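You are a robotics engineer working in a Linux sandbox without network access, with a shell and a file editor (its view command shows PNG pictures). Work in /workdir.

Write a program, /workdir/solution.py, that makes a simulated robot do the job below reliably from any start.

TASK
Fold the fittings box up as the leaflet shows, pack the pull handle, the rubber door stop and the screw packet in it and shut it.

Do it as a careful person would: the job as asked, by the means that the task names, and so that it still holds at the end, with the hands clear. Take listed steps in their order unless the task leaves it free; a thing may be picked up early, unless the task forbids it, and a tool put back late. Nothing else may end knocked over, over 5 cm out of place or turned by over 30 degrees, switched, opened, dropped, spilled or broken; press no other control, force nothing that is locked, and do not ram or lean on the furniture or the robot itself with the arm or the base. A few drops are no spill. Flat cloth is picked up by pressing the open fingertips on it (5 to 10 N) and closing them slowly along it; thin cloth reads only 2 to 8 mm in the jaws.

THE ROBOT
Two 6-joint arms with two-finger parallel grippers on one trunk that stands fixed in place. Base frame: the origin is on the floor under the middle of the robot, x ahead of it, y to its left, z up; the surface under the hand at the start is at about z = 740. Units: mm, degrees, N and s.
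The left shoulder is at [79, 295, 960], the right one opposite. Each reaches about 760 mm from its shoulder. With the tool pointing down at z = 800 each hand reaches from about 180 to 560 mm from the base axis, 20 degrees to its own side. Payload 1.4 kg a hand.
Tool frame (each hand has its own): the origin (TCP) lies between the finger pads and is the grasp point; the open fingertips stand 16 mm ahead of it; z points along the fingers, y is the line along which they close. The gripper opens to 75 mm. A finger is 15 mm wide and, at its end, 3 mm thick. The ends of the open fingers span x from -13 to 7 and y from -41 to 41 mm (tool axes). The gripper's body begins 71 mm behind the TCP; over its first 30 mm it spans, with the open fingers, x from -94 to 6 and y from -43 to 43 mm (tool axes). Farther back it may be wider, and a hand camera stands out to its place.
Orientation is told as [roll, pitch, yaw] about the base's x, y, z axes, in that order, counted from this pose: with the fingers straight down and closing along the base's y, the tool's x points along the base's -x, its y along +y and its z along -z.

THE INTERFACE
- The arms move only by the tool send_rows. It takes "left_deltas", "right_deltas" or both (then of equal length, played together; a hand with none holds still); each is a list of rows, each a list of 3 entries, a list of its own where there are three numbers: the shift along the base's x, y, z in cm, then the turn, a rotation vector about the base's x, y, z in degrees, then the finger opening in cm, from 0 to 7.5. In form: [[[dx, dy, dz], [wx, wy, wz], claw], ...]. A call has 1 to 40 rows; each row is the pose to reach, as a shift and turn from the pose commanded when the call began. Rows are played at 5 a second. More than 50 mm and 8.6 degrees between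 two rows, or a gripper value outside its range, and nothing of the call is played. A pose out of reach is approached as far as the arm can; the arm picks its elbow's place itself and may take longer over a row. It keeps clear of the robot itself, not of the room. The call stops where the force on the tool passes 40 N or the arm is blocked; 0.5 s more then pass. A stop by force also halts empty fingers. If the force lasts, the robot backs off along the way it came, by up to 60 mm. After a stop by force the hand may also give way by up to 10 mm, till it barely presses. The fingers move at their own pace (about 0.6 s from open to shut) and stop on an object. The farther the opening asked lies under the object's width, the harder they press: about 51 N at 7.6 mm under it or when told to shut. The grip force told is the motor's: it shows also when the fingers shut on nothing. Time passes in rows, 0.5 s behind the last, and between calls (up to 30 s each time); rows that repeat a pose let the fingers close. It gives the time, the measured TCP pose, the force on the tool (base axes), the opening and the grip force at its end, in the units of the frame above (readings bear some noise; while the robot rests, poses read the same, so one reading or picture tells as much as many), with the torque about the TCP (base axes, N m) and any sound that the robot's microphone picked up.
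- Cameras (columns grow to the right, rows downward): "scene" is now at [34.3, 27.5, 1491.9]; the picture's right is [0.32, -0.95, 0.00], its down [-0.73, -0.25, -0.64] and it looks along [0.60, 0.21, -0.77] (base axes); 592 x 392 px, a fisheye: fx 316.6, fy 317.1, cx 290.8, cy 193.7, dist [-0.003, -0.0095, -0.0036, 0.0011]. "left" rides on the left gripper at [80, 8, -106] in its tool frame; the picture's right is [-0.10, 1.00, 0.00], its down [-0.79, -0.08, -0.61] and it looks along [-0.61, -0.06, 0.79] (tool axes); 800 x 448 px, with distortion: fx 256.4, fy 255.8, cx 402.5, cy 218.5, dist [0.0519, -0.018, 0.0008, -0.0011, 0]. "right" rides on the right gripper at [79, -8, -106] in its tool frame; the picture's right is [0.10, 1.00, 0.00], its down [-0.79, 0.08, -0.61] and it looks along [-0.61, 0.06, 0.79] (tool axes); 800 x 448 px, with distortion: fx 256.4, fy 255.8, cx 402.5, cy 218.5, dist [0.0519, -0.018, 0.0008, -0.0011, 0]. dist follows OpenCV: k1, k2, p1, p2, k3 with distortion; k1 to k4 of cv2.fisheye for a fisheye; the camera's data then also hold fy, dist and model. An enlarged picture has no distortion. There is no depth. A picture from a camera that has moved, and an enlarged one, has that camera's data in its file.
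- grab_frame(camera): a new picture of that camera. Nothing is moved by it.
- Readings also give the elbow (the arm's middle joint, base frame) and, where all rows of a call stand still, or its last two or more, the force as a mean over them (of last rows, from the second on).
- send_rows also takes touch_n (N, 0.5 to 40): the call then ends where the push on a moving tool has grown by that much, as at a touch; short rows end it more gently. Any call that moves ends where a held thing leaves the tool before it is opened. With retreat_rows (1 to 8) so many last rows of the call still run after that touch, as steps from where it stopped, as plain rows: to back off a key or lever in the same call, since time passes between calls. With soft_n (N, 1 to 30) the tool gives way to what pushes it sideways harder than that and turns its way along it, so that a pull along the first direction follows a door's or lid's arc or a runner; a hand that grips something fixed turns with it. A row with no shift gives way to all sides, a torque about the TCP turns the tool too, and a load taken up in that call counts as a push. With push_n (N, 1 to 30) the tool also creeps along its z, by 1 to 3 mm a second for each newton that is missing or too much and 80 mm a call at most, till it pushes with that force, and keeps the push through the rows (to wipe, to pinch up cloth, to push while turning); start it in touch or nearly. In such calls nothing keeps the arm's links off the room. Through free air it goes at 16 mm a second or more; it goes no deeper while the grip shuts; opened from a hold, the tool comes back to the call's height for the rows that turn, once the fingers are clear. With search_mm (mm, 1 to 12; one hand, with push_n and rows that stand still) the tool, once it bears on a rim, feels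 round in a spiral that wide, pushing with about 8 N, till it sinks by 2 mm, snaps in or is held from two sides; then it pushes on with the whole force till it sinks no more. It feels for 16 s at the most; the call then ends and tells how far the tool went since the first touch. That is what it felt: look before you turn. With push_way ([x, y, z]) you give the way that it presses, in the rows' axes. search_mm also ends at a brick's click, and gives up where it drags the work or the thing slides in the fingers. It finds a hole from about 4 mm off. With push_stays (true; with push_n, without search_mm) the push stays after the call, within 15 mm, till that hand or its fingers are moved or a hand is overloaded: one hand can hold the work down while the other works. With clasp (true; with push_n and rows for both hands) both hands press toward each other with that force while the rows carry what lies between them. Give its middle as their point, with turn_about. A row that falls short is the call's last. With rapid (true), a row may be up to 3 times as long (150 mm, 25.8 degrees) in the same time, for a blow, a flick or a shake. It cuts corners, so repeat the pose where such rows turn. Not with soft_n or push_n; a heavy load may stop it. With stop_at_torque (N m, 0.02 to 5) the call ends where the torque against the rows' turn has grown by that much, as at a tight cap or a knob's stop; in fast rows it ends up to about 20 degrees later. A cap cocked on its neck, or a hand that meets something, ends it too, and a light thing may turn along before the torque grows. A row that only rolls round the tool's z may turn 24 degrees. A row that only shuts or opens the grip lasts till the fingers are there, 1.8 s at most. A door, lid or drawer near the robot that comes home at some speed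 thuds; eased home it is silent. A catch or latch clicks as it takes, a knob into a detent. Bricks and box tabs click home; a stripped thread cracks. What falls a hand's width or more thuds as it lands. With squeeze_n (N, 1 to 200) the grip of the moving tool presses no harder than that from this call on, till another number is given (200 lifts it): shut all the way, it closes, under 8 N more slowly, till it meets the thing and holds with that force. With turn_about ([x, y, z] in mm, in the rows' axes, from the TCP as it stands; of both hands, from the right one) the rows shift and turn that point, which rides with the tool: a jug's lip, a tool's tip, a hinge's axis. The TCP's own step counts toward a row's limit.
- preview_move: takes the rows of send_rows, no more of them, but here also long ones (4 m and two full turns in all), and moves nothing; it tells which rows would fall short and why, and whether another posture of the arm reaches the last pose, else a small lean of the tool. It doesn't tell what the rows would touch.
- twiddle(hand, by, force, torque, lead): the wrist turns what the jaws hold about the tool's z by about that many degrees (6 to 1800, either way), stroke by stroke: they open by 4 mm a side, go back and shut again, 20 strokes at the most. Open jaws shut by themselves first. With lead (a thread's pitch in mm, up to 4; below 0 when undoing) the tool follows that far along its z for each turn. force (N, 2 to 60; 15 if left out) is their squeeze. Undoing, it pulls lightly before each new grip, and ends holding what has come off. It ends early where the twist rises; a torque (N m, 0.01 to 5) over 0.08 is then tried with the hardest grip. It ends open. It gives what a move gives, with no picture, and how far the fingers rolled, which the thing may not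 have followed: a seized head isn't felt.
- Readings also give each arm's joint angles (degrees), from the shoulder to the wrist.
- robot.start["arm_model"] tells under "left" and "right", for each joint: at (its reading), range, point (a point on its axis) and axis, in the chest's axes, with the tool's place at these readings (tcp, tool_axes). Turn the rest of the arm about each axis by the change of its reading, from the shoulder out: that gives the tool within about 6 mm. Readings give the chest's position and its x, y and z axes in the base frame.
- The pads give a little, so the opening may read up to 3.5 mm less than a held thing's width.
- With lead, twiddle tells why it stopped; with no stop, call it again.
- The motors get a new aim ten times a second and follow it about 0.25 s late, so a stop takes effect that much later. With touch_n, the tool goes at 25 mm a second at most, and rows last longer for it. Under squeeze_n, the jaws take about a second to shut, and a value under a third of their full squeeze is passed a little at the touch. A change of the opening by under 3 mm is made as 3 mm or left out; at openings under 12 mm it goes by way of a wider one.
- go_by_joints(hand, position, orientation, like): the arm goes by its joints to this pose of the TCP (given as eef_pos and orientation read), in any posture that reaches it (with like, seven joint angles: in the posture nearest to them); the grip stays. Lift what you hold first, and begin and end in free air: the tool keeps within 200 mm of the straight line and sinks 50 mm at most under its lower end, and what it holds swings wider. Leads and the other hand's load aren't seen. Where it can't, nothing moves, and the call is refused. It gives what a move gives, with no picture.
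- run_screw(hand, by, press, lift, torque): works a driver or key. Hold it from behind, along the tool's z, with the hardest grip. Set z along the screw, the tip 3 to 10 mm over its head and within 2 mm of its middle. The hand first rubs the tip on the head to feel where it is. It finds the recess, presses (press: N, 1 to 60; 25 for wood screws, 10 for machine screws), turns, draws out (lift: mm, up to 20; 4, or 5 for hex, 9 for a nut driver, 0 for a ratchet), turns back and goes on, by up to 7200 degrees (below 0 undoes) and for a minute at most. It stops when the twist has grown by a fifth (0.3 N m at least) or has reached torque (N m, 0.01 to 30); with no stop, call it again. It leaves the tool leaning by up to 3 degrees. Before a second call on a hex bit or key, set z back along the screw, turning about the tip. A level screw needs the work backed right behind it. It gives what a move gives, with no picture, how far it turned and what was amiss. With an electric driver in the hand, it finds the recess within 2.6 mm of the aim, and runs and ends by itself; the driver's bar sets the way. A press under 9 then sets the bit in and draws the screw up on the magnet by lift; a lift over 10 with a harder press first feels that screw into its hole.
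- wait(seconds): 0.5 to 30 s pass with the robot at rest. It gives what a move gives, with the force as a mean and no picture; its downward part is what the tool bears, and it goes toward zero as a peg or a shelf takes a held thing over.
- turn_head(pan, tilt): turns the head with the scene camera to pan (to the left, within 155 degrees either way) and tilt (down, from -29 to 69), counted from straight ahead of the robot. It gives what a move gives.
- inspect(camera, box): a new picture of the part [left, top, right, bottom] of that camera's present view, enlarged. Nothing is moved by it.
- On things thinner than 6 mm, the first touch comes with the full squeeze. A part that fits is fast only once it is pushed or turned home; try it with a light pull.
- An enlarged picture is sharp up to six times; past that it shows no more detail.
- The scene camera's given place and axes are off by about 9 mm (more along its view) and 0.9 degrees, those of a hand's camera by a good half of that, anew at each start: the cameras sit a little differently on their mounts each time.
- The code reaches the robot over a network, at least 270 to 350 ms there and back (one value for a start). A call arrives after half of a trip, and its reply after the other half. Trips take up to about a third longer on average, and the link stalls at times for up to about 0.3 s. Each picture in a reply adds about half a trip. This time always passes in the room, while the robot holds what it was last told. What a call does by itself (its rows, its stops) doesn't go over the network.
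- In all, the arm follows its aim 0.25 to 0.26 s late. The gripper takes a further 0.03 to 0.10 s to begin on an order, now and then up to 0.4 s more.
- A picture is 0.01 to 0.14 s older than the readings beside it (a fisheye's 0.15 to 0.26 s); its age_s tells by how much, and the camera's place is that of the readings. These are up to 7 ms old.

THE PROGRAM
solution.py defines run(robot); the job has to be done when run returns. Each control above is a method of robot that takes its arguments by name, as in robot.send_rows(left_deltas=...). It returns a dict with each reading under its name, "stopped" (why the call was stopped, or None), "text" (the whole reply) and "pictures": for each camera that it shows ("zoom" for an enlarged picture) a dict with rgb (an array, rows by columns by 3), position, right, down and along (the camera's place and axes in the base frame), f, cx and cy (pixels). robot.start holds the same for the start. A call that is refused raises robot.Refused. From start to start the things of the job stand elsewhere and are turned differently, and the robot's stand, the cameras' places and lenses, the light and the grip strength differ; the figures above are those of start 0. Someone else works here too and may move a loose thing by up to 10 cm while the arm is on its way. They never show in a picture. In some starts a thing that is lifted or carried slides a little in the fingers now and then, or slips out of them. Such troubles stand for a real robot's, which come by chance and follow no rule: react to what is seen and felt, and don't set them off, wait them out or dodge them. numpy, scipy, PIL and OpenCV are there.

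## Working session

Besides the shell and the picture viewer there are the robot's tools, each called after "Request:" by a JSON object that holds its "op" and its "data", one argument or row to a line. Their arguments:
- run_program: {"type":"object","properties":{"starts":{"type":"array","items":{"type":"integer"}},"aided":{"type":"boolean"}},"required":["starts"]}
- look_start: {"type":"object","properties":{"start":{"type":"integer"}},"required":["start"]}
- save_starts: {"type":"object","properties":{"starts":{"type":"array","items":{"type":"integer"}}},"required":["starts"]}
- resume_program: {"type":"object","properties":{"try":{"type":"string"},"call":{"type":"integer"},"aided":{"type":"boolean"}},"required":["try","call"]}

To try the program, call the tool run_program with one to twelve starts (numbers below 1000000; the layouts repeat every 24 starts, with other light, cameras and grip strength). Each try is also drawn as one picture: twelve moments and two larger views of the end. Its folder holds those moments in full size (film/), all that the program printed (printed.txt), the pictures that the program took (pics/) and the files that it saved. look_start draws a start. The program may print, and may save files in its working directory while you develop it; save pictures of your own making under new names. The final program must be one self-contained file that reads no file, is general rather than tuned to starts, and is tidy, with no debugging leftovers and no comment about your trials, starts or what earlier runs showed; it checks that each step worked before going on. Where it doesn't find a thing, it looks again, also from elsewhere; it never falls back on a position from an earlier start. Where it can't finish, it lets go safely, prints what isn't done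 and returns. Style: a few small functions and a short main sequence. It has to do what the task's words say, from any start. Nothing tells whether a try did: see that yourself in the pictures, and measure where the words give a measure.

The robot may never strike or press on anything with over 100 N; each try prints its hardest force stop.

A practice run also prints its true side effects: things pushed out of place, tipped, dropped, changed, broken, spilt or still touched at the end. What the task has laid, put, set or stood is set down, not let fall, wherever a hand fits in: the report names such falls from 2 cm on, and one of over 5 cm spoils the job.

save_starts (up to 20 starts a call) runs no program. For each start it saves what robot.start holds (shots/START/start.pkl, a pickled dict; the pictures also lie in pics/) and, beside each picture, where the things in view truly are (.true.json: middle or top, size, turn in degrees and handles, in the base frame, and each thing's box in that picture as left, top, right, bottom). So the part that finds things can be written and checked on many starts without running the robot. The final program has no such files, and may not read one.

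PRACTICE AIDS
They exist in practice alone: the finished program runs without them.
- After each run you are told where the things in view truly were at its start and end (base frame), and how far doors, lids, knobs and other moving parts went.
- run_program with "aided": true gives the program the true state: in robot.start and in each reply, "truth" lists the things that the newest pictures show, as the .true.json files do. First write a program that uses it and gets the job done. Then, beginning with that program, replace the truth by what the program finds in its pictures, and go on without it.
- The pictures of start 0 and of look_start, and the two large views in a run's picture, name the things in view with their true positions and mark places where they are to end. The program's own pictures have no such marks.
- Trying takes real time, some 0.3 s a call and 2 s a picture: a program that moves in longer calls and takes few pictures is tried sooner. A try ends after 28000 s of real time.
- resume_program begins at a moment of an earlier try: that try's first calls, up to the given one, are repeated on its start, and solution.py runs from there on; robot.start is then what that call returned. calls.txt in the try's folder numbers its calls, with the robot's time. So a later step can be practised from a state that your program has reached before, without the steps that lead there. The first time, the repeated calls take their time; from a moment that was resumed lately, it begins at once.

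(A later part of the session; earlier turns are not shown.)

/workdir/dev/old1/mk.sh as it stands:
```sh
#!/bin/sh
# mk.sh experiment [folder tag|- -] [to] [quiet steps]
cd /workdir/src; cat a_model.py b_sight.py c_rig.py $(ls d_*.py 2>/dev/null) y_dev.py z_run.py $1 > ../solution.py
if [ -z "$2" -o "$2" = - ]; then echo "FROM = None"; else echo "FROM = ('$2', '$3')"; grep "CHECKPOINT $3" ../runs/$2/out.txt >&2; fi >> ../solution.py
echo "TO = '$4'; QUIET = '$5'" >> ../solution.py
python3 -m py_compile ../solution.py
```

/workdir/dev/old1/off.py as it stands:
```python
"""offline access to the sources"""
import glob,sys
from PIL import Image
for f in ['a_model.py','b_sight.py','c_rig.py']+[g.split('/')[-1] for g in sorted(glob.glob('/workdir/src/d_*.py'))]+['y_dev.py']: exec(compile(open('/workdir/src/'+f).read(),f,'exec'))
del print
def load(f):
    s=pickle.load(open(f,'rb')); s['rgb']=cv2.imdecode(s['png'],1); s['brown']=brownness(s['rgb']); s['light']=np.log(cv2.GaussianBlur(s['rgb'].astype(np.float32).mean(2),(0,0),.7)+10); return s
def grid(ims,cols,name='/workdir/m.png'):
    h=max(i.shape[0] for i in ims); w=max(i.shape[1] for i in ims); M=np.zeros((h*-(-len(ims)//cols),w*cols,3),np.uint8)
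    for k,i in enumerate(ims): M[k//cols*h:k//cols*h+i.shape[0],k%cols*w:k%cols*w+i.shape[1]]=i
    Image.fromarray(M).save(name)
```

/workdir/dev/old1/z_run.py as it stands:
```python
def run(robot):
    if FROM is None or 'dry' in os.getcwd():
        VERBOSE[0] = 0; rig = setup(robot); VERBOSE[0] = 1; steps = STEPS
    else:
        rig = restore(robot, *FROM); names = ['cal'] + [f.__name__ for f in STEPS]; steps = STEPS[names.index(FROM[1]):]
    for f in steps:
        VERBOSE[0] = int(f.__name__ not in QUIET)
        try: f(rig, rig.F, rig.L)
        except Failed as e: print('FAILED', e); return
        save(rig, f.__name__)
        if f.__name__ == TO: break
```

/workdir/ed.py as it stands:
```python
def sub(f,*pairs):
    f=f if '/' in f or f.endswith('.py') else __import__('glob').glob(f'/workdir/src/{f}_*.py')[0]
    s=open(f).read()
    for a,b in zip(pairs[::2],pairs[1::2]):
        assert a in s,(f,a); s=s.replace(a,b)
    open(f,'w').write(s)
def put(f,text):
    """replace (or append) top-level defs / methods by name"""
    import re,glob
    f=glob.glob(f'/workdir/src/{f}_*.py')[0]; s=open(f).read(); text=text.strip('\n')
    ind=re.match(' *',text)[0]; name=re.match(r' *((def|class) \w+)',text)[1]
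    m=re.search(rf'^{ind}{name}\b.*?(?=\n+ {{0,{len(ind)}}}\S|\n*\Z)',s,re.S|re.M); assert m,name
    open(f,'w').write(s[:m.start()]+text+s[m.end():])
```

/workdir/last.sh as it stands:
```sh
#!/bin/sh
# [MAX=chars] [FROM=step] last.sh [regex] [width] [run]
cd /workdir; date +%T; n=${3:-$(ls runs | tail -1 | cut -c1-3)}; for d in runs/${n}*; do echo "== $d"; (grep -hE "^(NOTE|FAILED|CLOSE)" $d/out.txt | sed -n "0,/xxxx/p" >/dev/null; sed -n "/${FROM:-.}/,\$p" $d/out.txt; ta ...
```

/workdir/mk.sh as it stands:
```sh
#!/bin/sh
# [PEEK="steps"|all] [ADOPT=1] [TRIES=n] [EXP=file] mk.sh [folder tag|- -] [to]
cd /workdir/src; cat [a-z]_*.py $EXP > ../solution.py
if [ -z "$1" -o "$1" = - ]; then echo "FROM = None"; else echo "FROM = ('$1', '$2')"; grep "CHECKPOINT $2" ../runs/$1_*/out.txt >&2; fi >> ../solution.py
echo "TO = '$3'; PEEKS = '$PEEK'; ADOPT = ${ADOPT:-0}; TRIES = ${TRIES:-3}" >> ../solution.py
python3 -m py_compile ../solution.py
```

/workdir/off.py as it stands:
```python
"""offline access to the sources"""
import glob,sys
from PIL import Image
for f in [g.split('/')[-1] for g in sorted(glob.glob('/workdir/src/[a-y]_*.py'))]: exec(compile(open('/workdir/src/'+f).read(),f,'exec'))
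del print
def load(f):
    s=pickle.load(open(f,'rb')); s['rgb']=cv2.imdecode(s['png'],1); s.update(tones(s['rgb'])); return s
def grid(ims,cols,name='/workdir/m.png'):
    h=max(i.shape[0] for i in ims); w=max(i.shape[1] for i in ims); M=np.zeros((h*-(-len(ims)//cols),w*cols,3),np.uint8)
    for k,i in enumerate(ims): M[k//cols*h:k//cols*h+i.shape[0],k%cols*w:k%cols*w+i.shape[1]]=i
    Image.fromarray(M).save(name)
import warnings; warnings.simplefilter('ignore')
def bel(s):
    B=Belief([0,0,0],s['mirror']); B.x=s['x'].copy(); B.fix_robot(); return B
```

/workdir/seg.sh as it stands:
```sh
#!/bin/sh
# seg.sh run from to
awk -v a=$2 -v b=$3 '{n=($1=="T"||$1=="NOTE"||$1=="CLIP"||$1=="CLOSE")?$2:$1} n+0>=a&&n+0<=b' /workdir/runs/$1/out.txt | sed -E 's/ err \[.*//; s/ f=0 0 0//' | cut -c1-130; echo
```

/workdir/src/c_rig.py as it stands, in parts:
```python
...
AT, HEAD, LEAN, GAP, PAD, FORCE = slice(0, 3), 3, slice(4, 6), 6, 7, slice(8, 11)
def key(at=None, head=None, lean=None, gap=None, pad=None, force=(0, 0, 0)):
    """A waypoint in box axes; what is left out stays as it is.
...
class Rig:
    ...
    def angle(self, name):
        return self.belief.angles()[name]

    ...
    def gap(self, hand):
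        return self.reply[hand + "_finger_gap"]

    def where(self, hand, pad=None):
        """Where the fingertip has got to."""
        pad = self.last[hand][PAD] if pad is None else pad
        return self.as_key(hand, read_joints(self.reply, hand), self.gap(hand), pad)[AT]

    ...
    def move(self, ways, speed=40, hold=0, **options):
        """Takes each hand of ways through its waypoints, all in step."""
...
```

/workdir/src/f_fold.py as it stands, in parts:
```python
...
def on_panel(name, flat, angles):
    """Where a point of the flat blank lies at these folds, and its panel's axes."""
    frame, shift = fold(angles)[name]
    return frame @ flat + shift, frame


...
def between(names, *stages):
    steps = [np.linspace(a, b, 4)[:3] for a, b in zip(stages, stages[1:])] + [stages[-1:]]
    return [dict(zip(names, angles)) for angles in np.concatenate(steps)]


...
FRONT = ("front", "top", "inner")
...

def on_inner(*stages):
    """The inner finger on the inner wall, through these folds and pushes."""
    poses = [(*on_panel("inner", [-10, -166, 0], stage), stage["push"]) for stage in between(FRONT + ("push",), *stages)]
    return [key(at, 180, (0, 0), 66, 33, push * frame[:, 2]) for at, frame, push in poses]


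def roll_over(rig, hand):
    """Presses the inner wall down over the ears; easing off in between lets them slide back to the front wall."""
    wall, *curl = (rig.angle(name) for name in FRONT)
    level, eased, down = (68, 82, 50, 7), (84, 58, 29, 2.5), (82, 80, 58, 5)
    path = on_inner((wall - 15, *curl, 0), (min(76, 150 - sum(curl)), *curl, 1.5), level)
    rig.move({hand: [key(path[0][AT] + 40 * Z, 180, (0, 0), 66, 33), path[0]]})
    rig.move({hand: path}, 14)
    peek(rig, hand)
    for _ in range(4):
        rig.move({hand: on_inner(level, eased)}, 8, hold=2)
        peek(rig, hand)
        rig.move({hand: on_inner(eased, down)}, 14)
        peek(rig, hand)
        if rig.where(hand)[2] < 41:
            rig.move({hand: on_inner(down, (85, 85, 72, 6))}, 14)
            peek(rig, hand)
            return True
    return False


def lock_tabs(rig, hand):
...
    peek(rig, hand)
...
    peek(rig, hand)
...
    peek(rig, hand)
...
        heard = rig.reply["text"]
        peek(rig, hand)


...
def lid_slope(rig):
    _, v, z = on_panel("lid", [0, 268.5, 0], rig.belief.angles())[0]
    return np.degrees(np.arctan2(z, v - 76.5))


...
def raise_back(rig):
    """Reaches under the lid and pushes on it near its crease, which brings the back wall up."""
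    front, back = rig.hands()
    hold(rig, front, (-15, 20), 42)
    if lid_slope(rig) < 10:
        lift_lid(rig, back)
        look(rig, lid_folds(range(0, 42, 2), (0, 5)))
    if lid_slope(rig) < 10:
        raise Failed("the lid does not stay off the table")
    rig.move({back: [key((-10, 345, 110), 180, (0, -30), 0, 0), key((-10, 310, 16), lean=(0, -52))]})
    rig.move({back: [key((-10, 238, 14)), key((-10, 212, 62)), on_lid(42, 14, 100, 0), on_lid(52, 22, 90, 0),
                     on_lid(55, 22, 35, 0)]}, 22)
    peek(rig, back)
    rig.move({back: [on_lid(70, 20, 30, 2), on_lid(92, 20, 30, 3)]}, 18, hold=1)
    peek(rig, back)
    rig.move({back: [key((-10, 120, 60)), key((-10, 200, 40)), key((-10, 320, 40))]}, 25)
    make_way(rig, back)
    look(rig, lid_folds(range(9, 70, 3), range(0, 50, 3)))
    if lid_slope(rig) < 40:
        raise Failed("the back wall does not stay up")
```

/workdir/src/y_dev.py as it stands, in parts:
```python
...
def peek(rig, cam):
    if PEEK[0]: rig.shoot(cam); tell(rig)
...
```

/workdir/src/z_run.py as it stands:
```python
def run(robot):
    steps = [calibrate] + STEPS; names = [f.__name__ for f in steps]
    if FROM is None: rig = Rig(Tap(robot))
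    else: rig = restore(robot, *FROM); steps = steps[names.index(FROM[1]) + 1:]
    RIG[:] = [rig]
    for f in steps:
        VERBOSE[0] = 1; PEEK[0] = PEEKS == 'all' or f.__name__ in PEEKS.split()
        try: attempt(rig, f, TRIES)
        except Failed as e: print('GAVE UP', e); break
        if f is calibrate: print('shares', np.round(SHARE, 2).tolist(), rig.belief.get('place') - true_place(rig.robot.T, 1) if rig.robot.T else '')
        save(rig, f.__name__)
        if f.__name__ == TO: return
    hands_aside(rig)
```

Request:
{"op": "resume_program", "data": {
  "try": "059_start3",
  "call": 155,
  "aided": true
}}

```text
start 3: the program ran to its end; ended at 535 s after 60 calls; force stops 0; side effects: none; picture: runs/060_start3/film.png
truly, at the start (base frame, mm): fittings box middle [422.0, -105.0, 741.0], turned -169.0 degrees; pull handle middle [515.0, 173.0, 750.0], turned -90.0 degrees; fittings box inside top [422.0, -107.0, 743.0], turned -169.0 degrees; rubber door stop middle [348.0, 220.0, 750.0], turned -158.0 degrees; screw packet middle [745.0, -393.0, 750.0], turned 98.0 degrees; hanger screw middle [470.0, 503.0, 762.0], turned 0.0 degrees; hanger screw middle [470.0, 478.0, 762.0], turned 0.0 degrees; hanger screw middle [470.0, 528.0, 762.0], turned 0.0 degrees; hanger screw middle [470.0, 453.0, 762.0], turned 0.0 degrees; screw block middle [470.0, 490.0, 750.0], turned -90.0 degrees; hub cap middle [400.0, 605.0, 745.0], turned 0.0 degrees; electric cross screwdriver middle [584.0, 470.0, 899.0], turned -90.0 degrees; way bar (green end pushed in: it drives in; red: o middle [579.0, 470.0, 848.0], slid to 5.0 (shut -5.0, open 5.0); hub cap middle [400.0, 660.0, 745.0], turned 0.0 degrees; fittings box right side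 middle [298.0, -130.0, 741.0], turned to 0.0 degrees (shut 90.0, open 0.0); fittings box right back ear middle [318.0, -228.0, 741.0], turned to 0.0 degrees (shut 90.0, open 0.0)
truly, at the end (base frame, mm): fittings box middle [394.0, 91.0, 742.0], turned -177.0 degrees; pull handle middle [512.0, 296.0, 750.0], turned 1.0 degrees; fittings box inside top [394.0, 89.0, 743.0], turned -177.0 degrees; rubber door stop middle [380.0, 359.0, 750.0], turned -68.0 degrees; screw packet middle [530.0, -442.0, 750.0], turned 92.0 degrees; fittings box lid flap middle [409.0, -197.0, 742.0], turned to 0.0 degrees (shut 90.0, open 0.0); fittings box wall top middle [390.0, 164.0, 792.0], turned to 70.4 degrees (shut 90.0, open 0.0); fittings box front wall middle [389.0, 168.0, 766.0], turned to 89.8 degrees (shut 90.0, open 0.0); fittings box lid middle [404.0, -106.0, 742.0], turned to -0.3 degrees (shut 90.0, open 0.0); fittings box inner wall middle [390.0, 161.0, 769.0], turned to 108.3 degrees (shut 90.0, open 0.0); hanger screw middle [470.0, 453.0, 762.0], turned 0.0 degrees; fittings box left front ear middle [462.0, 168.0, 767.0], turned to 89.6 degrees (shut 90.0, open 0.0); fittings box right front ear middle [317.0, 160.0, 767.0], turned to 89.6 degrees (shut 90.0, open 0.0); hanger screw middle [470.0, 478.0, 762.0], turned 0.0 degrees; fittings box left lid wing middle [520.0, -103.0, 742.0], turned to 0.0 degrees (shut 90.0, open 0.0); fittings box right lid wing middle [289.0, -115.0, 742.0], turned to 0.1 degrees (shut 90.0, open 0.0)
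truly, parts that move: way bar (green end pushed in: it drives in; red: o slides from -5 (shut) to 5 (open) mm: 5 at the start, 5 to 5 on the way, 5 at the end; fittings box right side turns from 90 (shut) to 0 (open) degrees: 0 at the start, 0 to 140.9 on the way, 88.3 at the end; fittings box right back ear turns from 90 (shut) to 0 (open) degrees: 0 at the start, -12.3 to 164.2 on the way, 89.8 at the end; fittings box right lid wing turns from 90 (shut) to 0 (open) degrees: 0 at the start, 0 to 0.1 on the way, 0.1 at the end; fittings box lid flap turns from 90 (shut) to 0 (open) degrees: 0 at the start, 0 to 0 on the way, 0 at the end; fittings box lid turns from 90 (shut) to 0 (open) degrees: 0 at the start, -0.3 to 0 on the way, -0.3 at the end; fittings box back wall turns from 90 (shut) to 0 (open) degrees: -0 at the start, -0 to 2.4 on the way, 0.3 at the end; fittings box right front ear turns from 90 (shut) to 0 (open) degrees: -0 at the start, -12.3 to 138.9 on the way, 89.6 at the end
```

```bash
cd /workdir; ./seg.sh $(ls runs | tail -1) 180 260
```

```text
   T 180 front=44 top=41 inner=10 ffe=75 nfe=75 | saw front=52(44) top=28(41) inner=12 fit 0.75
181 l at=-10 -129 64 o=180 0 0 d=-1 -2 1 F=-1 0 -2 g=66
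182 l at=-10 -57 41 o=180 0 0 d=2 19 14 f=0 -2 -7 F=1 -6 -14 g=66
   T 183 front=89 top=59 inner=26 fs=79 ffe=122 ns=79 nfe=122 
184 l at=-10 -43 61 o=180 0 0 d=1 -2 0 f=0 0 -2 F=1 1 1 g=66
   T 185 front=79 top=63 fs=76 ffe=108 ns=77 nfe=107 
186 l at=-10 -50 32 o=180 0 0 d=2 13 13 f=0 -3 -4 F=-1 -4 -12 g=66
   T 187 front=88 top=70 fs=88 ffe=124 ns=88 nfe=122 
188 l at=-10 -43 61 o=180 0 0 d=1 -3 -2 f=0 0 -2 F=0 2 1 g=66
   T 189 front=76 inner=24 fs=82 ffe=94 ns=83 nfe=93 
190 l at=-10 -50 32 o=180 0 0 d=1 4 6 f=0 -3 -4 F=0 -4 -10 g=66
   T 191 front=78 top=78 inner=39 fs=90 ffe=91 ns=90 nfe=89 
192 l at=-10 -57 23 o=180 0 0 d=1 7 7 f=0 -5 -3 F=1 -8 -9 g=66
   T 193 front=82 top=57 inner=75 
194 l at=-10 -68 20 o=180 0 -8 d=0 -10 -8 f=0 -12 -4 F=4 -8 -2 g=67
   T 195 front=90 top=70 inner=108 y=81 
196 l at=-10 -68 7 o=180 0 -8 d=0 -11 -8 f=0 -12 -10 F=-1 -9 -11 g=66
   T 197  
198 l at=-10 -68 20 o=180 0 -8 d=-1 -9 0 f=0 -7 3 F=0 -4 6 g=66
   T 199 inner=111 x=392 
200 l at=-10 -68 20 o=180 0 -8 d=-1 -13 -1 f=0 -15 -4 F=3 -9 -6 g=67
   T 201  
202 l at=-10 -68 7 o=180 0 -8 d=-4 -15 -9 f=0 -15 -12 F=-1 -13 -13 g=67
   T 203 top=74 inner=106 fs=89 
204 l at=-10 -68 20 o=180 0 -8 d=-2 -9 -3 f=0 -7 3 F=0 -5 7 g=66
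   T 205 top=72 inner=108 ns=88 
206 l at=-10 -68 20 o=180 0 -8 d=0 -22 -1 f=0 -18 -4 F=1 -12 2 g=67
   T 207 y=91 
208 l at=-10 -68 7 o=180 0 -8 d=-5 -24 -9 f=0 -18 -14 F=-2 -13 -16 g=67
   T 209  
210 l at=-10 -68 20 o=180 0 -8 d=-3 -17 0 f=0 -7 3 F=0 -2 5 g=66
   T 211 x=394 
212 l at=-10 -50 25 o=180 0 0 d=-1 0 1 F=-4 -2 1 g=66
213 l at=0 -205 115 o=180 0 0 d=1 -2 1 F=-1 -2 2 g=66
   T 214  | saw front=90 top=80(70) inner=100(108) ns=90 fs=90 nfe=90 ffe=90 fit 0.85
215 r at=0 335 115 o=181 0 0 d=1 1 0 F=4 0 0 g=0
```

```bash
cd /workdir; cat > /tmp/e.py <<'E'
from ed import *
put('f','''def lock_tabs(rig, hand):
    """Strokes the inner wall upright and down, then presses on the wall's top till the tabs click into their slots."""
    rig.move({hand: [key((-10, -68, 18), lean=(0, -8), force=(0, -11, -5)), key((-10, -68, 7), force=(0, -11, -9))]}, 12, hold=2)
    peek(rig, hand)
    rig.move({hand: [key(force=-4 * Z), key((-10, -50, 8), lean=(0, 0)), key((-10, -45, 85))]}, 20)
    peek(rig, hand)
    rig.move({hand: [key((0, -62, 90), 92, (0, 45), 60, 0), key((0, -62, 63))]})
    peek(rig, hand)
    for push in (10, 16, 22, 28):
        rig.move({hand: [key((0, -62, 52), force=-push * Z)]}, 12, hold=2)
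        heard = rig.reply["text"]
        peek(rig, hand)
''')
E
PYTHONPATH=. python3 /tmp/e.py; ADOPT=1 PEEK=all TRIES=1 ./mk.sh 059 fold_front_ears fold_front 2>/dev/null
```

```text
(no output)
```

Request:
{"op": "resume_program", "data": {
  "try": "059_start2",
  "call": 135,
  "aided": true
}}

```text
start 2: the program ran to its end; ended at 476 s after 48 calls; force stops 0; side effects: none; picture: runs/061_start2/film.png
truly, at the start (base frame, mm): fittings box middle [345.0, 123.0, 741.0], turned 153.0 degrees; pull handle middle [246.0, 372.0, 750.0], turned 102.0 degrees; fittings box inside top [344.0, 121.0, 743.0], turned 153.0 degrees; rubber door stop middle [517.0, 322.0, 750.0], turned 25.0 degrees; screw packet middle [452.0, -214.0, 750.0], turned -142.0 degrees; fittings box right front ear middle [279.0, 272.0, 741.0], turned to -0.0 degrees (shut 90.0, open 0.0); fittings box lid middle [254.0, -52.0, 741.0], turned to 0.0 degrees (shut 90.0, open 0.0); fittings box inner wall middle [416.0, 262.0, 741.0], turned to -0.0 degrees (shut 90.0, open 0.0); fittings box wall top middle [404.0, 238.0, 741.0], turned to -0.0 degrees (shut 90.0, open 0.0); fittings box back wall middle [298.0, 33.0, 741.0], turned to -0.0 degrees (shut 90.0, open 0.0); fittings box front wall middle [391.0, 213.0, 741.0], turned to -0.0 degrees (shut 90.0, open 0.0); fittings box right side middle [232.0, 181.0, 741.0], turned to 0.0 degrees (shut 90.0, open 0.0); electric cross screwdriver middle [434.0, 570.0, 899.0], turned -90.0 degrees; fittings box right lid wing middle [150.0, -2.0, 741.0], turned to 0.0 degrees (shut 90.0, open 0.0); fittings box left lid wing middle [356.0, -108.0, 741.0], turned to 0.0 degrees (shut 90.0, open 0.0); fittings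 box lid flap middle [212.0, -134.0, 741.0], turned to 0.0 degrees (shut 90.0, open 0.0)
truly, at the end (base frame, mm): fittings box middle [392.0, 88.0, 742.0], turned 178.0 degrees; pull handle middle [246.0, 372.0, 750.0], turned 102.0 degrees; fittings box inside top [392.0, 86.0, 743.0], turned 178.0 degrees; rubber door stop middle [517.0, 322.0, 750.0], turned 25.0 degrees; screw packet middle [396.0, -297.0, 750.0], turned -180.0 degrees; electric cross screwdriver middle [434.0, 570.0, 899.0], turned -90.0 degrees; screw block middle [320.0, 590.0, 750.0], turned -90.0 degrees; tool block middle [435.0, 570.0, 775.0], turned -90.0 degrees; fittings box inner wall middle [396.0, 188.0, 803.0], turned to 31.0 degrees (shut 90.0, open 0.0); fittings box wall top middle [396.0, 199.0, 779.0], turned to 44.8 degrees (shut 90.0, open 0.0); fittings box right front ear middle [316.0, 171.0, 772.0], turned to 75.3 degrees (shut 90.0, open 0.0); fittings box lid flap middle [380.0, -201.0, 742.0], turned to 0.0 degrees (shut 90.0, open 0.0); fittings box front wall middle [396.0, 182.0, 759.0], turned to 43.9 degrees (shut 90.0, open 0.0); fittings box left front ear middle [473.0, 164.0, 771.0], turned to 76.6 degrees (shut 90.0, open 0.0); fittings box right lid wing middle [268.0, -108.0, 742.0], turned to 0.1 degrees (shut 90.0, open 0.0); fittings box right side middle [285.0, 92.0, 766.0], turned to 77.6 degrees (shut 90.0, open 0.0)
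truly, parts that move: fittings box right front ear turns from 90 (shut) to 0 (open) degrees: -0 at the start, -16.5 to 140.3 on the way, 75.3 at the end; fittings box lid turns from 90 (shut) to 0 (open) degrees: 0 at the start, 0 to 0 on the way, -0 at the end; fittings box inner wall turns from 90 (shut) to 0 (open) degrees: -0 at the start, -0 to 58.4 on the way, 31 at the end; fittings box wall top turns from 90 (shut) to 0 (open) degrees: -0 at the start, -0.3 to 80.9 on the way, 44.8 at the end; fittings box back wall turns from 90 (shut) to 0 (open) degrees: -0 at the start, -0 to -0 on the way, 0 at the end; fittings box front wall turns from 90 (shut) to 0 (open) degrees: -0 at the start, -0.1 to 87.5 on the way, 43.9 at the end; fittings box right side turns from 90 (shut) to 0 (open) degrees: 0 at the start, 0 to 142.4 on the way, 77.6 at the end; fittings box right lid wing turns from 90 (shut) to 0 (open) degrees: 0 at the start, 0 to 0.1 on the way, 0.1 at the end
```

```bash
cd /workdir; ./seg.sh $(ls runs | tail -1) 160 260
```

```text
   T 160 front=41 top=42 inner=10 | saw front=44(41) top=35(42) inner=15(10) fit 0.84
161 l at=-10 -132 62 o=180 0 0 d=0 2 -1 F=-1 1 -2 g=66
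162 l at=-10 -57 41 o=180 0 0 d=2 11 6 f=0 -2 -7 F=-2 -4 -13 g=66
   T 163 front=76 top=81 inner=31 fs=91 ffe=98 ns=92 nfe=107 
164 l at=-10 -43 61 o=180 0 0 d=2 -1 0 f=0 0 -2 F=-1 2 0 g=66
   T 165 top=71 inner=23 fs=84 ffe=88 ns=84 nfe=90 
166 l at=-10 -50 32 o=180 0 0 d=2 6 10 f=0 -3 -4 F=1 -4 -11 g=66
   T 167 front=79 top=74 inner=44 fs=90 ns=90 
168 l at=-10 -43 61 o=180 0 0 d=1 -2 -1 f=0 0 -2 F=0 1 1 g=66
   T 169 front=74 top=68 inner=31 fs=84 ns=84 nfe=87 
170 l at=-10 -50 32 o=180 0 0 d=2 5 9 f=0 -3 -4 F=-1 -5 -12 g=66
   T 171 front=78 inner=55 fs=90 ns=90 nfe=89 
172 l at=-10 -43 61 o=180 0 0 d=0 -1 -1 f=0 0 -2 F=0 1 2 g=66
   T 173 front=73 top=64 inner=37 fs=84 ns=84 nfe=87 
174 l at=-10 -50 32 o=180 0 0 d=0 7 9 f=0 -3 -4 F=0 -5 -12 g=66
   T 175 front=76 inner=58 fs=90 ns=90 nfe=89 
176 l at=-10 -43 61 o=180 0 0 d=0 1 -2 f=0 0 -2 F=0 1 1 g=66
   T 177 front=70 inner=41 fs=84 ns=84 nfe=86 
178 l at=-10 -50 32 o=180 0 0 d=0 7 11 f=0 -3 -4 F=1 -4 -12 g=66
   T 179 front=73 top=61 inner=58 fs=90 ns=90 nfe=89 
180 l at=0 -205 115 o=180 0 0 d=-2 0 -1 F=5 -1 1 g=66
   T 181 front=44 top=45 inner=31 fs=80 ns=78 nfe=75 | saw front=44 top=42 inner=18(31) ns=70(78) fs=75(80) nfe=75 ffe=74 fit 0.91
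182 r at=0 335 115 o=180 0 0 d=1 0 2 F=1 0 3 g=0
183 l at=-163 -379 250 o=178 0 0 d=2 1 -2 F=2 -3 3 g=66
183 r at=-127 561 250 o=178 0 0 d=-2 2 0 F=3 2 2 g=0
```

```bash
cd /workdir; cat > /tmp/e.py <<'E'
from ed import *
put('f','''def on_inner(*stages):
    """The inner finger on the inner wall, through stages of three folds and a push along v and z."""
    return [key(on_panel("inner", [-10, -166, 0], stage)[0], 180, (0, 0), 66, 33, (0, stage["v"], stage["z"]))
            for stage in between(FRONT + ("v", "z"), *stages)]
''')
put('f','''def roll_over(rig, hand):
    """Presses the inner wall down over the ears; easing off in between lets them slide back to the front wall."""
    wall, *curl = (rig.angle(name) for name in FRONT)
    level, eased, down = (68, 82, 50, -2, -8), (84, 58, 29, 0.5, -2.5), (84, 80, 58, -2, -9)
    path = on_inner((wall - 15, *curl, 0, 0), (min(76, 150 - sum(curl)), *curl, 1, -1), level)
    rig.move({hand: [key(path[0][AT] + 40 * Z, 180, (0, 0), 66, 33), path[0]]})
    rig.move({hand: path}, 14)
    peek(rig, hand)
    for _ in range(4):
        rig.move({hand: on_inner(level, eased)}, 8, hold=2)
        peek(rig, hand)
        rig.move({hand: on_inner(eased, down)}, 14)
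        peek(rig, hand)
        if rig.where(hand)[2] < 38:
            rig.move({hand: on_inner(down, (88, 88, 70, -6, -6))}, 14)
            peek(rig, hand)
            return True
    return False
''')
E
PYTHONPATH=. python3 /tmp/e.py; ADOPT=1 PEEK=all TRIES=1 ./mk.sh 059 fold_front_ears fold_front 2>/dev/null
```

```text
(no output)
```

Request:
{"op": "resume_program", "data": {
  "try": "059_start2",
  "call": 135,
  "aided": true
}}

```text
start 2: the program ran to its end; ended at 488 s after 52 calls; force stops 0; side effects: none; picture: runs/062_start2/film.png
truly, at the start (base frame, mm): fittings box middle [345.0, 123.0, 741.0], turned 153.0 degrees; pull handle middle [246.0, 372.0, 750.0], turned 102.0 degrees; fittings box inside top [344.0, 121.0, 743.0], turned 153.0 degrees; rubber door stop middle [517.0, 322.0, 750.0], turned 25.0 degrees; screw packet middle [452.0, -214.0, 750.0], turned -142.0 degrees; fittings box right front ear middle [279.0, 272.0, 741.0], turned to -0.0 degrees (shut 90.0, open 0.0); fittings box lid middle [254.0, -52.0, 741.0], turned to 0.0 degrees (shut 90.0, open 0.0); fittings box inner wall middle [416.0, 262.0, 741.0], turned to -0.0 degrees (shut 90.0, open 0.0); fittings box wall top middle [404.0, 238.0, 741.0], turned to -0.0 degrees (shut 90.0, open 0.0); fittings box back wall middle [298.0, 33.0, 741.0], turned to -0.0 degrees (shut 90.0, open 0.0); fittings box front wall middle [391.0, 213.0, 741.0], turned to -0.0 degrees (shut 90.0, open 0.0); fittings box right side middle [232.0, 181.0, 741.0], turned to 0.0 degrees (shut 90.0, open 0.0); electric cross screwdriver middle [434.0, 570.0, 899.0], turned -90.0 degrees; fittings box right lid wing middle [150.0, -2.0, 741.0], turned to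 0.0 degrees (shut 90.0, open 0.0); fittings box left lid wing middle [356.0, -108.0, 741.0], turned to 0.0 degrees (shut 90.0, open 0.0); fittings box lid flap middle [212.0, -134.0, 741.0], turned to 0.0 degrees (shut 90.0, open 0.0)
truly, at the end (base frame, mm): fittings box middle [392.0, 88.0, 742.0], turned 178.0 degrees; pull handle middle [246.0, 372.0, 750.0], turned 102.0 degrees; fittings box inside top [392.0, 86.0, 743.0], turned 178.0 degrees; rubber door stop middle [517.0, 322.0, 750.0], turned 25.0 degrees; screw packet middle [396.0, -297.0, 750.0], turned -180.0 degrees; electric cross screwdriver middle [434.0, 570.0, 899.0], turned -90.0 degrees; screw block middle [320.0, 590.0, 750.0], turned -90.0 degrees; tool block middle [435.0, 570.0, 775.0], turned -90.0 degrees; fittings box wall top middle [396.0, 198.0, 780.0], turned to 47.5 degrees (shut 90.0, open 0.0); fittings box right front ear middle [316.0, 171.0, 772.0], turned to 75.4 degrees (shut 90.0, open 0.0); fittings box inner wall middle [395.0, 179.0, 799.0], turned to 47.1 degrees (shut 90.0, open 0.0); fittings box lid flap middle [380.0, -201.0, 742.0], turned to 0.0 degrees (shut 90.0, open 0.0); fittings box front wall middle [395.0, 181.0, 759.0], turned to 46.3 degrees (shut 90.0, open 0.0); fittings box right lid wing middle [268.0, -108.0, 742.0], turned to 0.1 degrees (shut 90.0, open 0.0); fittings box left front ear middle [472.0, 164.0, 771.0], turned to 77.5 degrees (shut 90.0, open 0.0); fittings box right side middle [285.0, 92.0, 766.0], turned to 77.6 degrees (shut 90.0, open 0.0)
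truly, parts that move: fittings box right front ear turns from 90 (shut) to 0 (open) degrees: -0 at the start, -0 to 103.9 on the way, 75.4 at the end; fittings box lid turns from 90 (shut) to 0 (open) degrees: 0 at the start, -0.1 to 0 on the way, -0 at the end; fittings box inner wall turns from 90 (shut) to 0 (open) degrees: -0 at the start, -0 to 83.1 on the way, 47.1 at the end; fittings box wall top turns from 90 (shut) to 0 (open) degrees: -0 at the start, -0.2 to 83.4 on the way, 47.5 at the end; fittings box back wall turns from 90 (shut) to 0 (open) degrees: -0 at the start, -0 to -0 on the way, 0 at the end; fittings box front wall turns from 90 (shut) to 0 (open) degrees: -0 at the start, -0.1 to 88.7 on the way, 46.3 at the end; fittings box right side turns from 90 (shut) to 0 (open) degrees: 0 at the start, 0 to 91.4 on the way, 77.6 at the end; fittings box right lid wing turns from 90 (shut) to 0 (open) degrees: 0 at the start, 0 to 0.1 on the way, 0.1 at the end
```

```bash
cd /workdir; ./seg.sh $(ls runs | tail -1) 160 260
```

```text
   T 160 front=41 top=44 inner=10 | saw front=44(41) top=35(44) inner=15(10) fit 0.83
161 l at=-10 -131 62 o=180 0 0 d=1 2 0 F=0 1 -1 g=66
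162 l at=-10 -57 41 o=180 0 0 d=2 8 7 f=0 -2 -8 F=-1 -5 -14 g=66
   T 163 front=72 top=79 inner=35 fs=91 ffe=96 ns=91 nfe=104 
164 l at=-10 -43 61 o=180 0 0 d=1 -1 -1 f=0 0 -2 F=-1 2 1 g=66
   T 165 front=76 top=72 inner=25 fs=85 ffe=87 ns=85 nfe=87 
166 l at=-10 -49 31 o=180 0 0 d=2 3 2 f=0 -2 -9 F=-1 -3 -11 g=66
   T 167 front=88 top=80 inner=76 fs=89 ffe=89 ns=89 nfe=89 
168 l at=-10 -56 21 o=180 0 0 d=-1 -4 -10 f=0 -6 -6 F=-2 -8 -7 g=66
   T 169 top=83 inner=82 
170 l at=-10 -68 7 o=180 0 -8 d=-1 4 3 f=0 -11 -9 F=1 -11 -15 g=67
   T 171  
172 l at=-10 -45 85 o=180 0 0 d=-2 8 3 F=0 -1 3 g=66
   T 173 front=50 top=48 inner=47 fs=80 ffe=79 ns=78 nfe=77 
174 l at=0 -62 63 o=92 0 45 d=-2 3 9 F=0 -1 -5 g=59
   T 175 front=47 top=52 inner=52 
176 l at=0 -62 52 o=92 0 45 d=-2 7 15 f=0 0 -10 F=1 0 -17 g=59
   T 177 front=51 top=51 inner=56 ffe=81 nfe=84 
178 l at=0 -62 52 o=92 0 45 d=-3 7 13 f=0 0 -16 F=0 -2 -22 g=59
   T 179 top=49 inner=60 
180 l at=0 -62 52 o=92 0 45 d=-6 5 1 f=0 0 -22 F=-4 0 -25 g=58
   T 181 front=44 top=56 inner=68 fs=91 ffe=89 ns=91 nfe=90 
182 l at=0 -62 52 o=92 0 45 d=-3 3 1 f=0 0 -28 F=2 -6 -23 g=58
   T 183 nfe=88 
184 l at=0 -205 115 o=92 0 0 d=-1 0 0 F=-1 0 3 g=59
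   T 185 front=46 top=48 inner=47 fs=80 ns=78 nfe=75 | saw front=40(46) top=70(48) inner=30(47) ns=70(78) fs=75(80) nfe=75 ffe=74 
186 r at=0 335 115 o=180 0 0 d=0 0 0 F=0 1 2 g=0
187 l at=-163 -378 250 o=178 0 0 d=1 -1 0 F=2 -3 2 g=59
187 r at=-127 561 250 o=178 0 0 d=-2 3 0 F=3 3 3 g=0
```

```bash
cd /workdir; cat > /tmp/e.py <<'E'
from ed import *
put('f','''def lock_tabs(rig, hand):
    """Squeezes the inner wall against the front wall and rolls the fingers so that it slides down, till it clicks."""
    rig.move({hand: [key(gap=0, force=(0, -4, -2))]}, hold=4, squeeze_n=200)
    peek(rig, hand)
    for squeeze, roll in ((24, 14), (30, 18), (36, 22), (30, 22)):
        rig.move({hand: [key((-10, -73, 17), lean=(0, 0), gap=0, pad=0)]}, 12, hold=3, squeeze_n=200)
        heard = rig.reply["text"]
        peek(rig, hand)
        if not 5 < rig.gap(hand) < 14:
            break
        rig.move({hand: [key(lean=(0, -roll), force=(0, -8, -8))]}, 12, hold=3, squeeze_n=squeeze)
        heard += rig.reply["text"]
        peek(rig, hand)
        if "click" in heard:
            break
    rig.move({hand: [key(), key(gap=36), key(lean=(0, 0))]}, 12)
''')
sub('f','(88, 88, 70, -6, -6)','(88, 84, 74, -5, -4)')
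E
PYTHONPATH=. python3 /tmp/e.py; ADOPT=1 PEEK=all TRIES=1 ./mk.sh 059 fold_front_ears 2>/dev/null
```

```text
(no output)
```

Request:
{"op": "resume_program", "data": {
  "try": "059_start2",
  "call": 135,
  "aided": true
}}

```text
start 2: the program ran to its end; ended at 654 s after 111 calls; force stops 0; side effects: none; picture: runs/063_start2/film.png
truly, at the start (base frame, mm): fittings box middle [345.0, 123.0, 741.0], turned 153.0 degrees; pull handle middle [246.0, 372.0, 750.0], turned 102.0 degrees; fittings box inside top [344.0, 121.0, 743.0], turned 153.0 degrees; rubber door stop middle [517.0, 322.0, 750.0], turned 25.0 degrees; screw packet middle [452.0, -214.0, 750.0], turned -142.0 degrees; fittings box right front ear middle [279.0, 272.0, 741.0], turned to -0.0 degrees (shut 90.0, open 0.0); fittings box lid middle [254.0, -52.0, 741.0], turned to 0.0 degrees (shut 90.0, open 0.0); fittings box inner wall middle [416.0, 262.0, 741.0], turned to -0.0 degrees (shut 90.0, open 0.0); fittings box wall top middle [404.0, 238.0, 741.0], turned to -0.0 degrees (shut 90.0, open 0.0); fittings box back wall middle [298.0, 33.0, 741.0], turned to -0.0 degrees (shut 90.0, open 0.0); fittings box front wall middle [391.0, 213.0, 741.0], turned to -0.0 degrees (shut 90.0, open 0.0); fittings box right side middle [232.0, 181.0, 741.0], turned to 0.0 degrees (shut 90.0, open 0.0); electric cross screwdriver middle [434.0, 570.0, 899.0], turned -90.0 degrees; fittings box right lid wing middle [150.0, -2.0, 741.0], turned to 0.0 degrees (shut 90.0, open 0.0); fittings box left lid wing middle [356.0, -108.0, 741.0], turned to 0.0 degrees (shut 90.0, open 0.0); fittings box lid flap middle [212.0, -134.0, 741.0], turned to 0.0 degrees (shut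 90.0, open 0.0)
truly, at the end (base frame, mm): fittings box middle [394.0, 107.0, 741.0], turned 178.0 degrees; pull handle middle [246.0, 372.0, 750.0], turned 102.0 degrees; fittings box inside top [394.0, 105.0, 743.0], turned 178.0 degrees; rubber door stop middle [517.0, 322.0, 750.0], turned 25.0 degrees; screw packet middle [396.0, -297.0, 750.0], turned -180.0 degrees; electric cross screwdriver middle [434.0, 570.0, 899.0], turned -90.0 degrees; screw block middle [320.0, 590.0, 750.0], turned -90.0 degrees; tool block middle [435.0, 570.0, 775.0], turned -90.0 degrees; fittings box lid flap middle [384.0, -126.0, 872.0], turned to 57.2 degrees (shut 90.0, open 0.0); fittings box wall top middle [397.0, 181.0, 791.0], turned to 84.7 degrees (shut 90.0, open 0.0); fittings box front wall middle [397.0, 184.0, 766.0], turned to 89.4 degrees (shut 90.0, open 0.0); fittings box inner wall middle [397.0, 177.0, 767.0], turned to 94.4 degrees (shut 90.0, open 0.0); fittings box right side middle [292.0, 111.0, 766.0], turned to 88.9 degrees (shut 90.0, open 0.0); fittings box left front ear middle [469.0, 177.0, 767.0], turned to 89.6 degrees (shut 90.0, open 0.0); fittings box right lid wing middle [290.0, -56.0, 828.0], turned to 90.5 degrees (shut 90.0, open 0.0)
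truly, parts that move: fittings box right front ear turns from 90 (shut) to 0 (open) degrees: -0 at the start, -0 to 105.8 on the way, 89.6 at the end; fittings box lid turns from 90 (shut) to 0 (open) degrees: 0 at the start, -0.6 to 13.6 on the way, -0.6 at the end; fittings box inner wall turns from 90 (shut) to 0 (open) degrees: -0 at the start, -0 to 109.3 on the way, 94.4 at the end; fittings box wall top turns from 90 (shut) to 0 (open) degrees: -0 at the start, -0.4 to 84.7 on the way, 84.7 at the end; fittings box back wall turns from 90 (shut) to 0 (open) degrees: -0 at the start, -0.1 to 90.5 on the way, 38.2 at the end; fittings box front wall turns from 90 (shut) to 0 (open) degrees: -0 at the start, -0.1 to 90.5 on the way, 89.4 at the end; fittings box right side turns from 90 (shut) to 0 (open) degrees: 0 at the start, 0 to 92.1 on the way, 88.9 at the end; fittings box right lid wing turns from 90 (shut) to 0 (open) degrees: 0 at the start, 0 to 168 on the way, 90.5 at the end
```

```bash
cd /workdir; ./seg.sh $(ls runs | tail -1) 160 182; FROM="POINT fold_front " ./last.sh
```

```text
   T 160 front=41 top=42 inner=10 | saw front=40 top=35(42) inner=15(10) fit 0.87
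161 l at=-10 -132 62 o=180 0 0 d=1 1 -1 F=0 1 -2 g=66
162 l at=-10 -57 41 o=180 0 0 d=2 8 6 f=0 -2 -8 F=-1 -5 -15 g=66
   T 163 front=74 top=80 inner=34 fs=91 ffe=98 ns=92 nfe=106 
164 l at=-10 -43 61 o=180 0 0 d=2 -2 0 f=0 0 -2 F=-1 2 1 g=66
   T 165 front=77 top=70 inner=24 fs=84 ffe=88 ns=84 nfe=90 
166 l at=-10 -49 31 o=180 0 0 d=0 -1 -12 f=0 -2 -9 F=-2 -2 -5 g=66
   T 167 front=88 top=83 inner=72 fs=89 ffe=90 ns=89 
168 l at=-10 -56 22 o=180 0 0 d=-1 -3 -8 f=0 -5 -4 F=1 -5 -3 g=66
   T 169 inner=82 
170 l at=-10 -56 22 o=180 0 0 d=1 5 -5 f=0 -4 -2 F=-2 -6 1 g=9
   T 171 front=90 top=71 inner=109 x=393 y=96 
172 l at=-10 -73 17 o=180 0 0 d=0 -7 -1 F=5 5 -2 g=9
   T 173 top=73 inner=107 
NOTE 174 ['heard: click, click']
174 l at=-10 -73 17 o=180 0 -14 d=-1 -12 -1 f=0 -8 -8 F=1 0 -9 g=15
   T 175 top=80 inner=101 
176 l at=-10 -73 17 o=180 0 0 d=0 -1 -1 F=-4 -2 2 g=36
177 l at=0 -205 115 o=180 0 0 d=-2 -1 -3 F=0 -1 2 g=36
   T 178  | saw front=90 top=80 inner=100 ns=90 fs=90 nfe=90 ffe=90 fit 0.91
179 r at=0 335 115 o=180 0 0 d=1 0 4 F=2 0 2 g=0
180 l at=-15 136 13 o=180 0 25 d=0 1 -2 F=0 0 -2 g=1
181 l at=-15 136 3 o=180 0 25 d=-4 -3 -2 f=0 0 -22 F=2 0 -28 g=0
   T 182  | saw  fit 0.89

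18:52:27
== runs/063_start2
@ fold_front 179 t469;194 fw172 ;197 fw94 | saw fw94;205 nw168 ;208 nw90 | saw nw90;@ fold_wings 209 t554;212 top84 inner95 | saw ;221 flap112 ;224 flap58 | saw flap58;@ fold_flap 225 t597;228 y98 | saw ;232 back44 lid13 flap53 ;236 back15 flap57 | saw back12(15) lid5;239 back56 lid7 ;241 back90 nbe90 ;244 back38 nbe88 | saw back39 lid0;FAILED 244 the back wall does not stay up ;GAVE UP the back wall does not stay up;
```

```bash
cd /workdir; cat > /tmp/e.py <<'E'
from ed import *
sub('f','key(gap=0, force=(0, -4, -2))]}, hold=4,','key(gap=0, pad=18, force=(0, -4, -2))]}, 8, hold=2,','if lid_slope(rig) < 40:','if lid_slope(rig) < 30:')
E
PYTHONPATH=. python3 /tmp/e.py; ADOPT=1 PEEK=all TRIES=1 ./mk.sh 063 fold_flap 2>/dev/null; tail -3 runs/063_start2/calls.txt; head -2 runs/063_start2/calls.txt
```

```text
244 642.5 s inspect
245 649.2 s send_rows
246 653.6 s send_rows
1 4.6 s send_rows
2 6.3 s turn_head
```

Request:
{"op": "resume_program", "data": {
  "try": "063_start2",
  "call": 225,
  "aided": true
}}

```text
start 2: the program ran to its end; ended at 655 s after 24 calls; force stops 0; side effects: none; picture: runs/064_start2/film.png
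truly, at the start (base frame, mm): fittings box middle [345.0, 123.0, 741.0], turned 153.0 degrees; pull handle middle [246.0, 372.0, 750.0], turned 102.0 degrees; fittings box inside top [344.0, 121.0, 743.0], turned 153.0 degrees; rubber door stop middle [517.0, 322.0, 750.0], turned 25.0 degrees; screw packet middle [452.0, -214.0, 750.0], turned -142.0 degrees; fittings box right front ear middle [279.0, 272.0, 741.0], turned to -0.0 degrees (shut 90.0, open 0.0); fittings box lid middle [254.0, -52.0, 741.0], turned to 0.0 degrees (shut 90.0, open 0.0); fittings box inner wall middle [416.0, 262.0, 741.0], turned to -0.0 degrees (shut 90.0, open 0.0); fittings box wall top middle [404.0, 238.0, 741.0], turned to -0.0 degrees (shut 90.0, open 0.0); fittings box back wall middle [298.0, 33.0, 741.0], turned to -0.0 degrees (shut 90.0, open 0.0); fittings box front wall middle [391.0, 213.0, 741.0], turned to -0.0 degrees (shut 90.0, open 0.0); fittings box right side middle [232.0, 181.0, 741.0], turned to 0.0 degrees (shut 90.0, open 0.0); electric cross screwdriver middle [434.0, 570.0, 899.0], turned -90.0 degrees; fittings box right lid wing middle [150.0, -2.0, 741.0], turned to 0.0 degrees (shut 90.0, open 0.0); fittings box left lid wing middle [356.0, -108.0, 741.0], turned to 0.0 degrees (shut 90.0, open 0.0); fittings box lid flap middle [212.0, -134.0, 741.0], turned to 0.0 degrees (shut 90.0, open 0.0)
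truly, at the end (base frame, mm): fittings box middle [393.0, 108.0, 741.0], turned 177.0 degrees; pull handle middle [246.0, 372.0, 750.0], turned 102.0 degrees; fittings box inside top [393.0, 106.0, 743.0], turned 177.0 degrees; rubber door stop middle [517.0, 322.0, 750.0], turned 25.0 degrees; screw packet middle [396.0, -297.0, 750.0], turned -180.0 degrees; electric cross screwdriver middle [434.0, 570.0, 899.0], turned -90.0 degrees; screw block middle [320.0, 590.0, 750.0], turned -90.0 degrees; tool block middle [435.0, 570.0, 775.0], turned -90.0 degrees; fittings box right front ear middle [324.0, 185.0, 767.0], turned to 89.6 degrees (shut 90.0, open 0.0); fittings box lid flap middle [381.0, -125.0, 871.0], turned to 57.4 degrees (shut 90.0, open 0.0); fittings box wall top middle [396.0, 182.0, 791.0], turned to 84.1 degrees (shut 90.0, open 0.0); fittings box front wall middle [397.0, 185.0, 766.0], turned to 89.4 degrees (shut 90.0, open 0.0); fittings box inner wall middle [396.0, 178.0, 767.0], turned to 95.0 degrees (shut 90.0, open 0.0); fittings box right side middle [291.0, 113.0, 766.0], turned to 88.9 degrees (shut 90.0, open 0.0); fittings box left front ear middle [469.0, 178.0, 767.0], turned to 89.6 degrees (shut 90.0, open 0.0)
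truly, parts that move: fittings box right front ear turns from 90 (shut) to 0 (open) degrees: -0 at the start, -0 to 105.8 on the way, 89.6 at the end; fittings box lid turns from 90 (shut) to 0 (open) degrees: 0 at the start, -0.6 to 13.5 on the way, -0.6 at the end; fittings box inner wall turns from 90 (shut) to 0 (open) degrees: -0 at the start, -0 to 109.3 on the way, 95 at the end; fittings box wall top turns from 90 (shut) to 0 (open) degrees: -0 at the start, -0.4 to 84.1 on the way, 84.1 at the end; fittings box back wall turns from 90 (shut) to 0 (open) degrees: -0 at the start, -0.1 to 90.5 on the way, 38 at the end; fittings box front wall turns from 90 (shut) to 0 (open) degrees: -0 at the start, -0.1 to 90.5 on the way, 89.4 at the end; fittings box right side turns from 90 (shut) to 0 (open) degrees: 0 at the start, 0 to 92.1 on the way, 88.9 at the end; fittings box right lid wing turns from 90 (shut) to 0 (open) degrees: 0 at the start, 0 to 168 on the way, 90.5 at the end
```

```bash
cd /workdir; ./seg.sh $(ls runs | tail -1) 225 400 | cut -c1-110
```

```text
226 l at=-15 20 13 o=180 0 42 d=-3 2 2 F=0 0 -4 g=1
227 l at=-15 20 3 o=180 0 42 d=-1 0 -1 f=0 0 -22 F=5 -6 -30 g=0
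   T 228 front=89 top=84 inner=95 flap=58 fs=89 ffe=90 fbe=91 ns=89 nfe=90 nbe=88 x=393 y=98 yaw=-3 | saw  fit
229 r at=-30 281 21 o=183 11 -32 d=-3 0 0 F=0 -1 -2 g=40
230 r at=-30 281 21 o=183 11 -32 d=-1 3 -1 F=3 -1 -2 g=2
231 r at=-30 178 180 o=178 10 19 d=1 5 -1 F=3 -6 2 g=2
   T 232 back=44 lid=13 flap=53 nw=90 
233 r at=-30 255 103 o=181 10 -8 d=-1 3 -1 F=-3 1 0 g=2
234 r at=-30 255 103 o=181 10 -8 d=0 0 0 F=-1 1 1 g=41
235 r at=-30 345 133 o=181 10 -8 d=-1 1 -1 F=-3 0 -1 g=41
   T 236 back=15 flap=58 | saw back=12(15) lid=5 fit 0.99
237 r at=-10 310 16 o=180 0 -52 d=0 -1 -1 F=3 1 -2 g=0
238 r at=-10 117 75 o=180 0 -52 d=-2 5 -4 F=-1 -3 -2 g=0
   T 239 back=57 lid=7 
240 r at=-10 68 80 o=180 0 -52 d=-2 4 -6 f=0 -3 -1 F=4 -6 -1 g=0
   T 241 back=90 lid=9 nbe=90 
242 r at=-10 320 40 o=180 0 -52 d=0 1 0 F=3 3 -2 g=0
243 r at=0 335 115 o=180 0 0 d=-1 -1 0 F=5 -2 1 g=0
   T 244 back=38 nbe=88 | saw back=36 lid=3 fit 0.97
245 l at=0 -205 115 o=180 0 0 d=-2 0 -2 F=4 -1 1 g=1
246 l at=-168 -367 250 o=177 0 0 d=-3 -1 0 F=2 -3 3 g=1
246 r at=-124 572 250 o=177 0 0 d=-2 1 -2 F=4 3 3 g=0
```

```bash
cd /workdir; tail -6 runs/064_start2/out.txt | cut -c1-150; cat runs/064_start2/printed.txt | tail -3; grep -n "lid_slope(rig) <" src/f_fold.py solution.py; grep -n "pad=18" src/f_fold.py; tail -2 solution.py
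```

```text
CHECKPOINT raise_back 245 t=648
246 l at=-168 -367 250 o=177 0 0 d=-3 -1 0 f=0 0 0 F=2 -3 3 g=1
246 r at=-124 572 250 o=177 0 0 d=-2 1 -2 f=0 0 0 F=4 3 3 g=0
FAILED 249 the box is not to be seen in the shape it should have 
LOOKFAIL the box is not to be seen in the shape it should have
GAVE UP the box is not to be seen in the shape it should have
src/f_fold.py:291:    if lid_slope(rig) < 10:
src/f_fold.py:294:    if lid_slope(rig) < 10:
src/f_fold.py:305:    if lid_slope(rig) < 30:
solution.py:1368:    if lid_slope(rig) < 10:
solution.py:1371:    if lid_slope(rig) < 10:
solution.py:1382:    if lid_slope(rig) < 30:
205:    rig.move({hand: [key(gap=0, pad=18, force=(0, -4, -2))]}, 8, hold=2, squeeze_n=200)
FROM = ('063', 'fold_flap')
TO = ''; PEEKS = 'all'; ADOPT = 1; TRIES = 1
```

```bash
cd /workdir; python3 v.py 2 750 064_start2:247:o 064_start2:247:ot; cat v.py
```

```text
"""v.py cols scale run:shot[:o] ... ; o = overlay rim"""
from off import *
def show(spec, scale):
    r,n,*o=spec.split(':'); s=load(f'runs/{r}/shots/{int(n):03d}.pkl'); im=s['rgb'].copy()
    if o and 'o' in o[0]:
        B=bel(s)
        if 't' in o[0]: B.set_folds(true_angles(s['T'],B.mirror))
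        for p in B.pixels(s,B.rim(RIM_POINT)): cv2.circle(im,tuple(np.int32(p*16)),14,(0,255,0),-1,cv2.LINE_AA,4)
    if len(o)>1:
        l,t,rr,b=map(int,o[1].split(',')); im=im[t:b,l:rr]
    k=scale/im.shape[1]
    return cv2.resize(im,None,fx=k,fy=k,interpolation=cv2.INTER_AREA if k<1 else cv2.INTER_CUBIC)
if __name__=='__main__': grid([show(a,int(sys.argv[2])) for a in sys.argv[3:]],int(sys.argv[1]))
```

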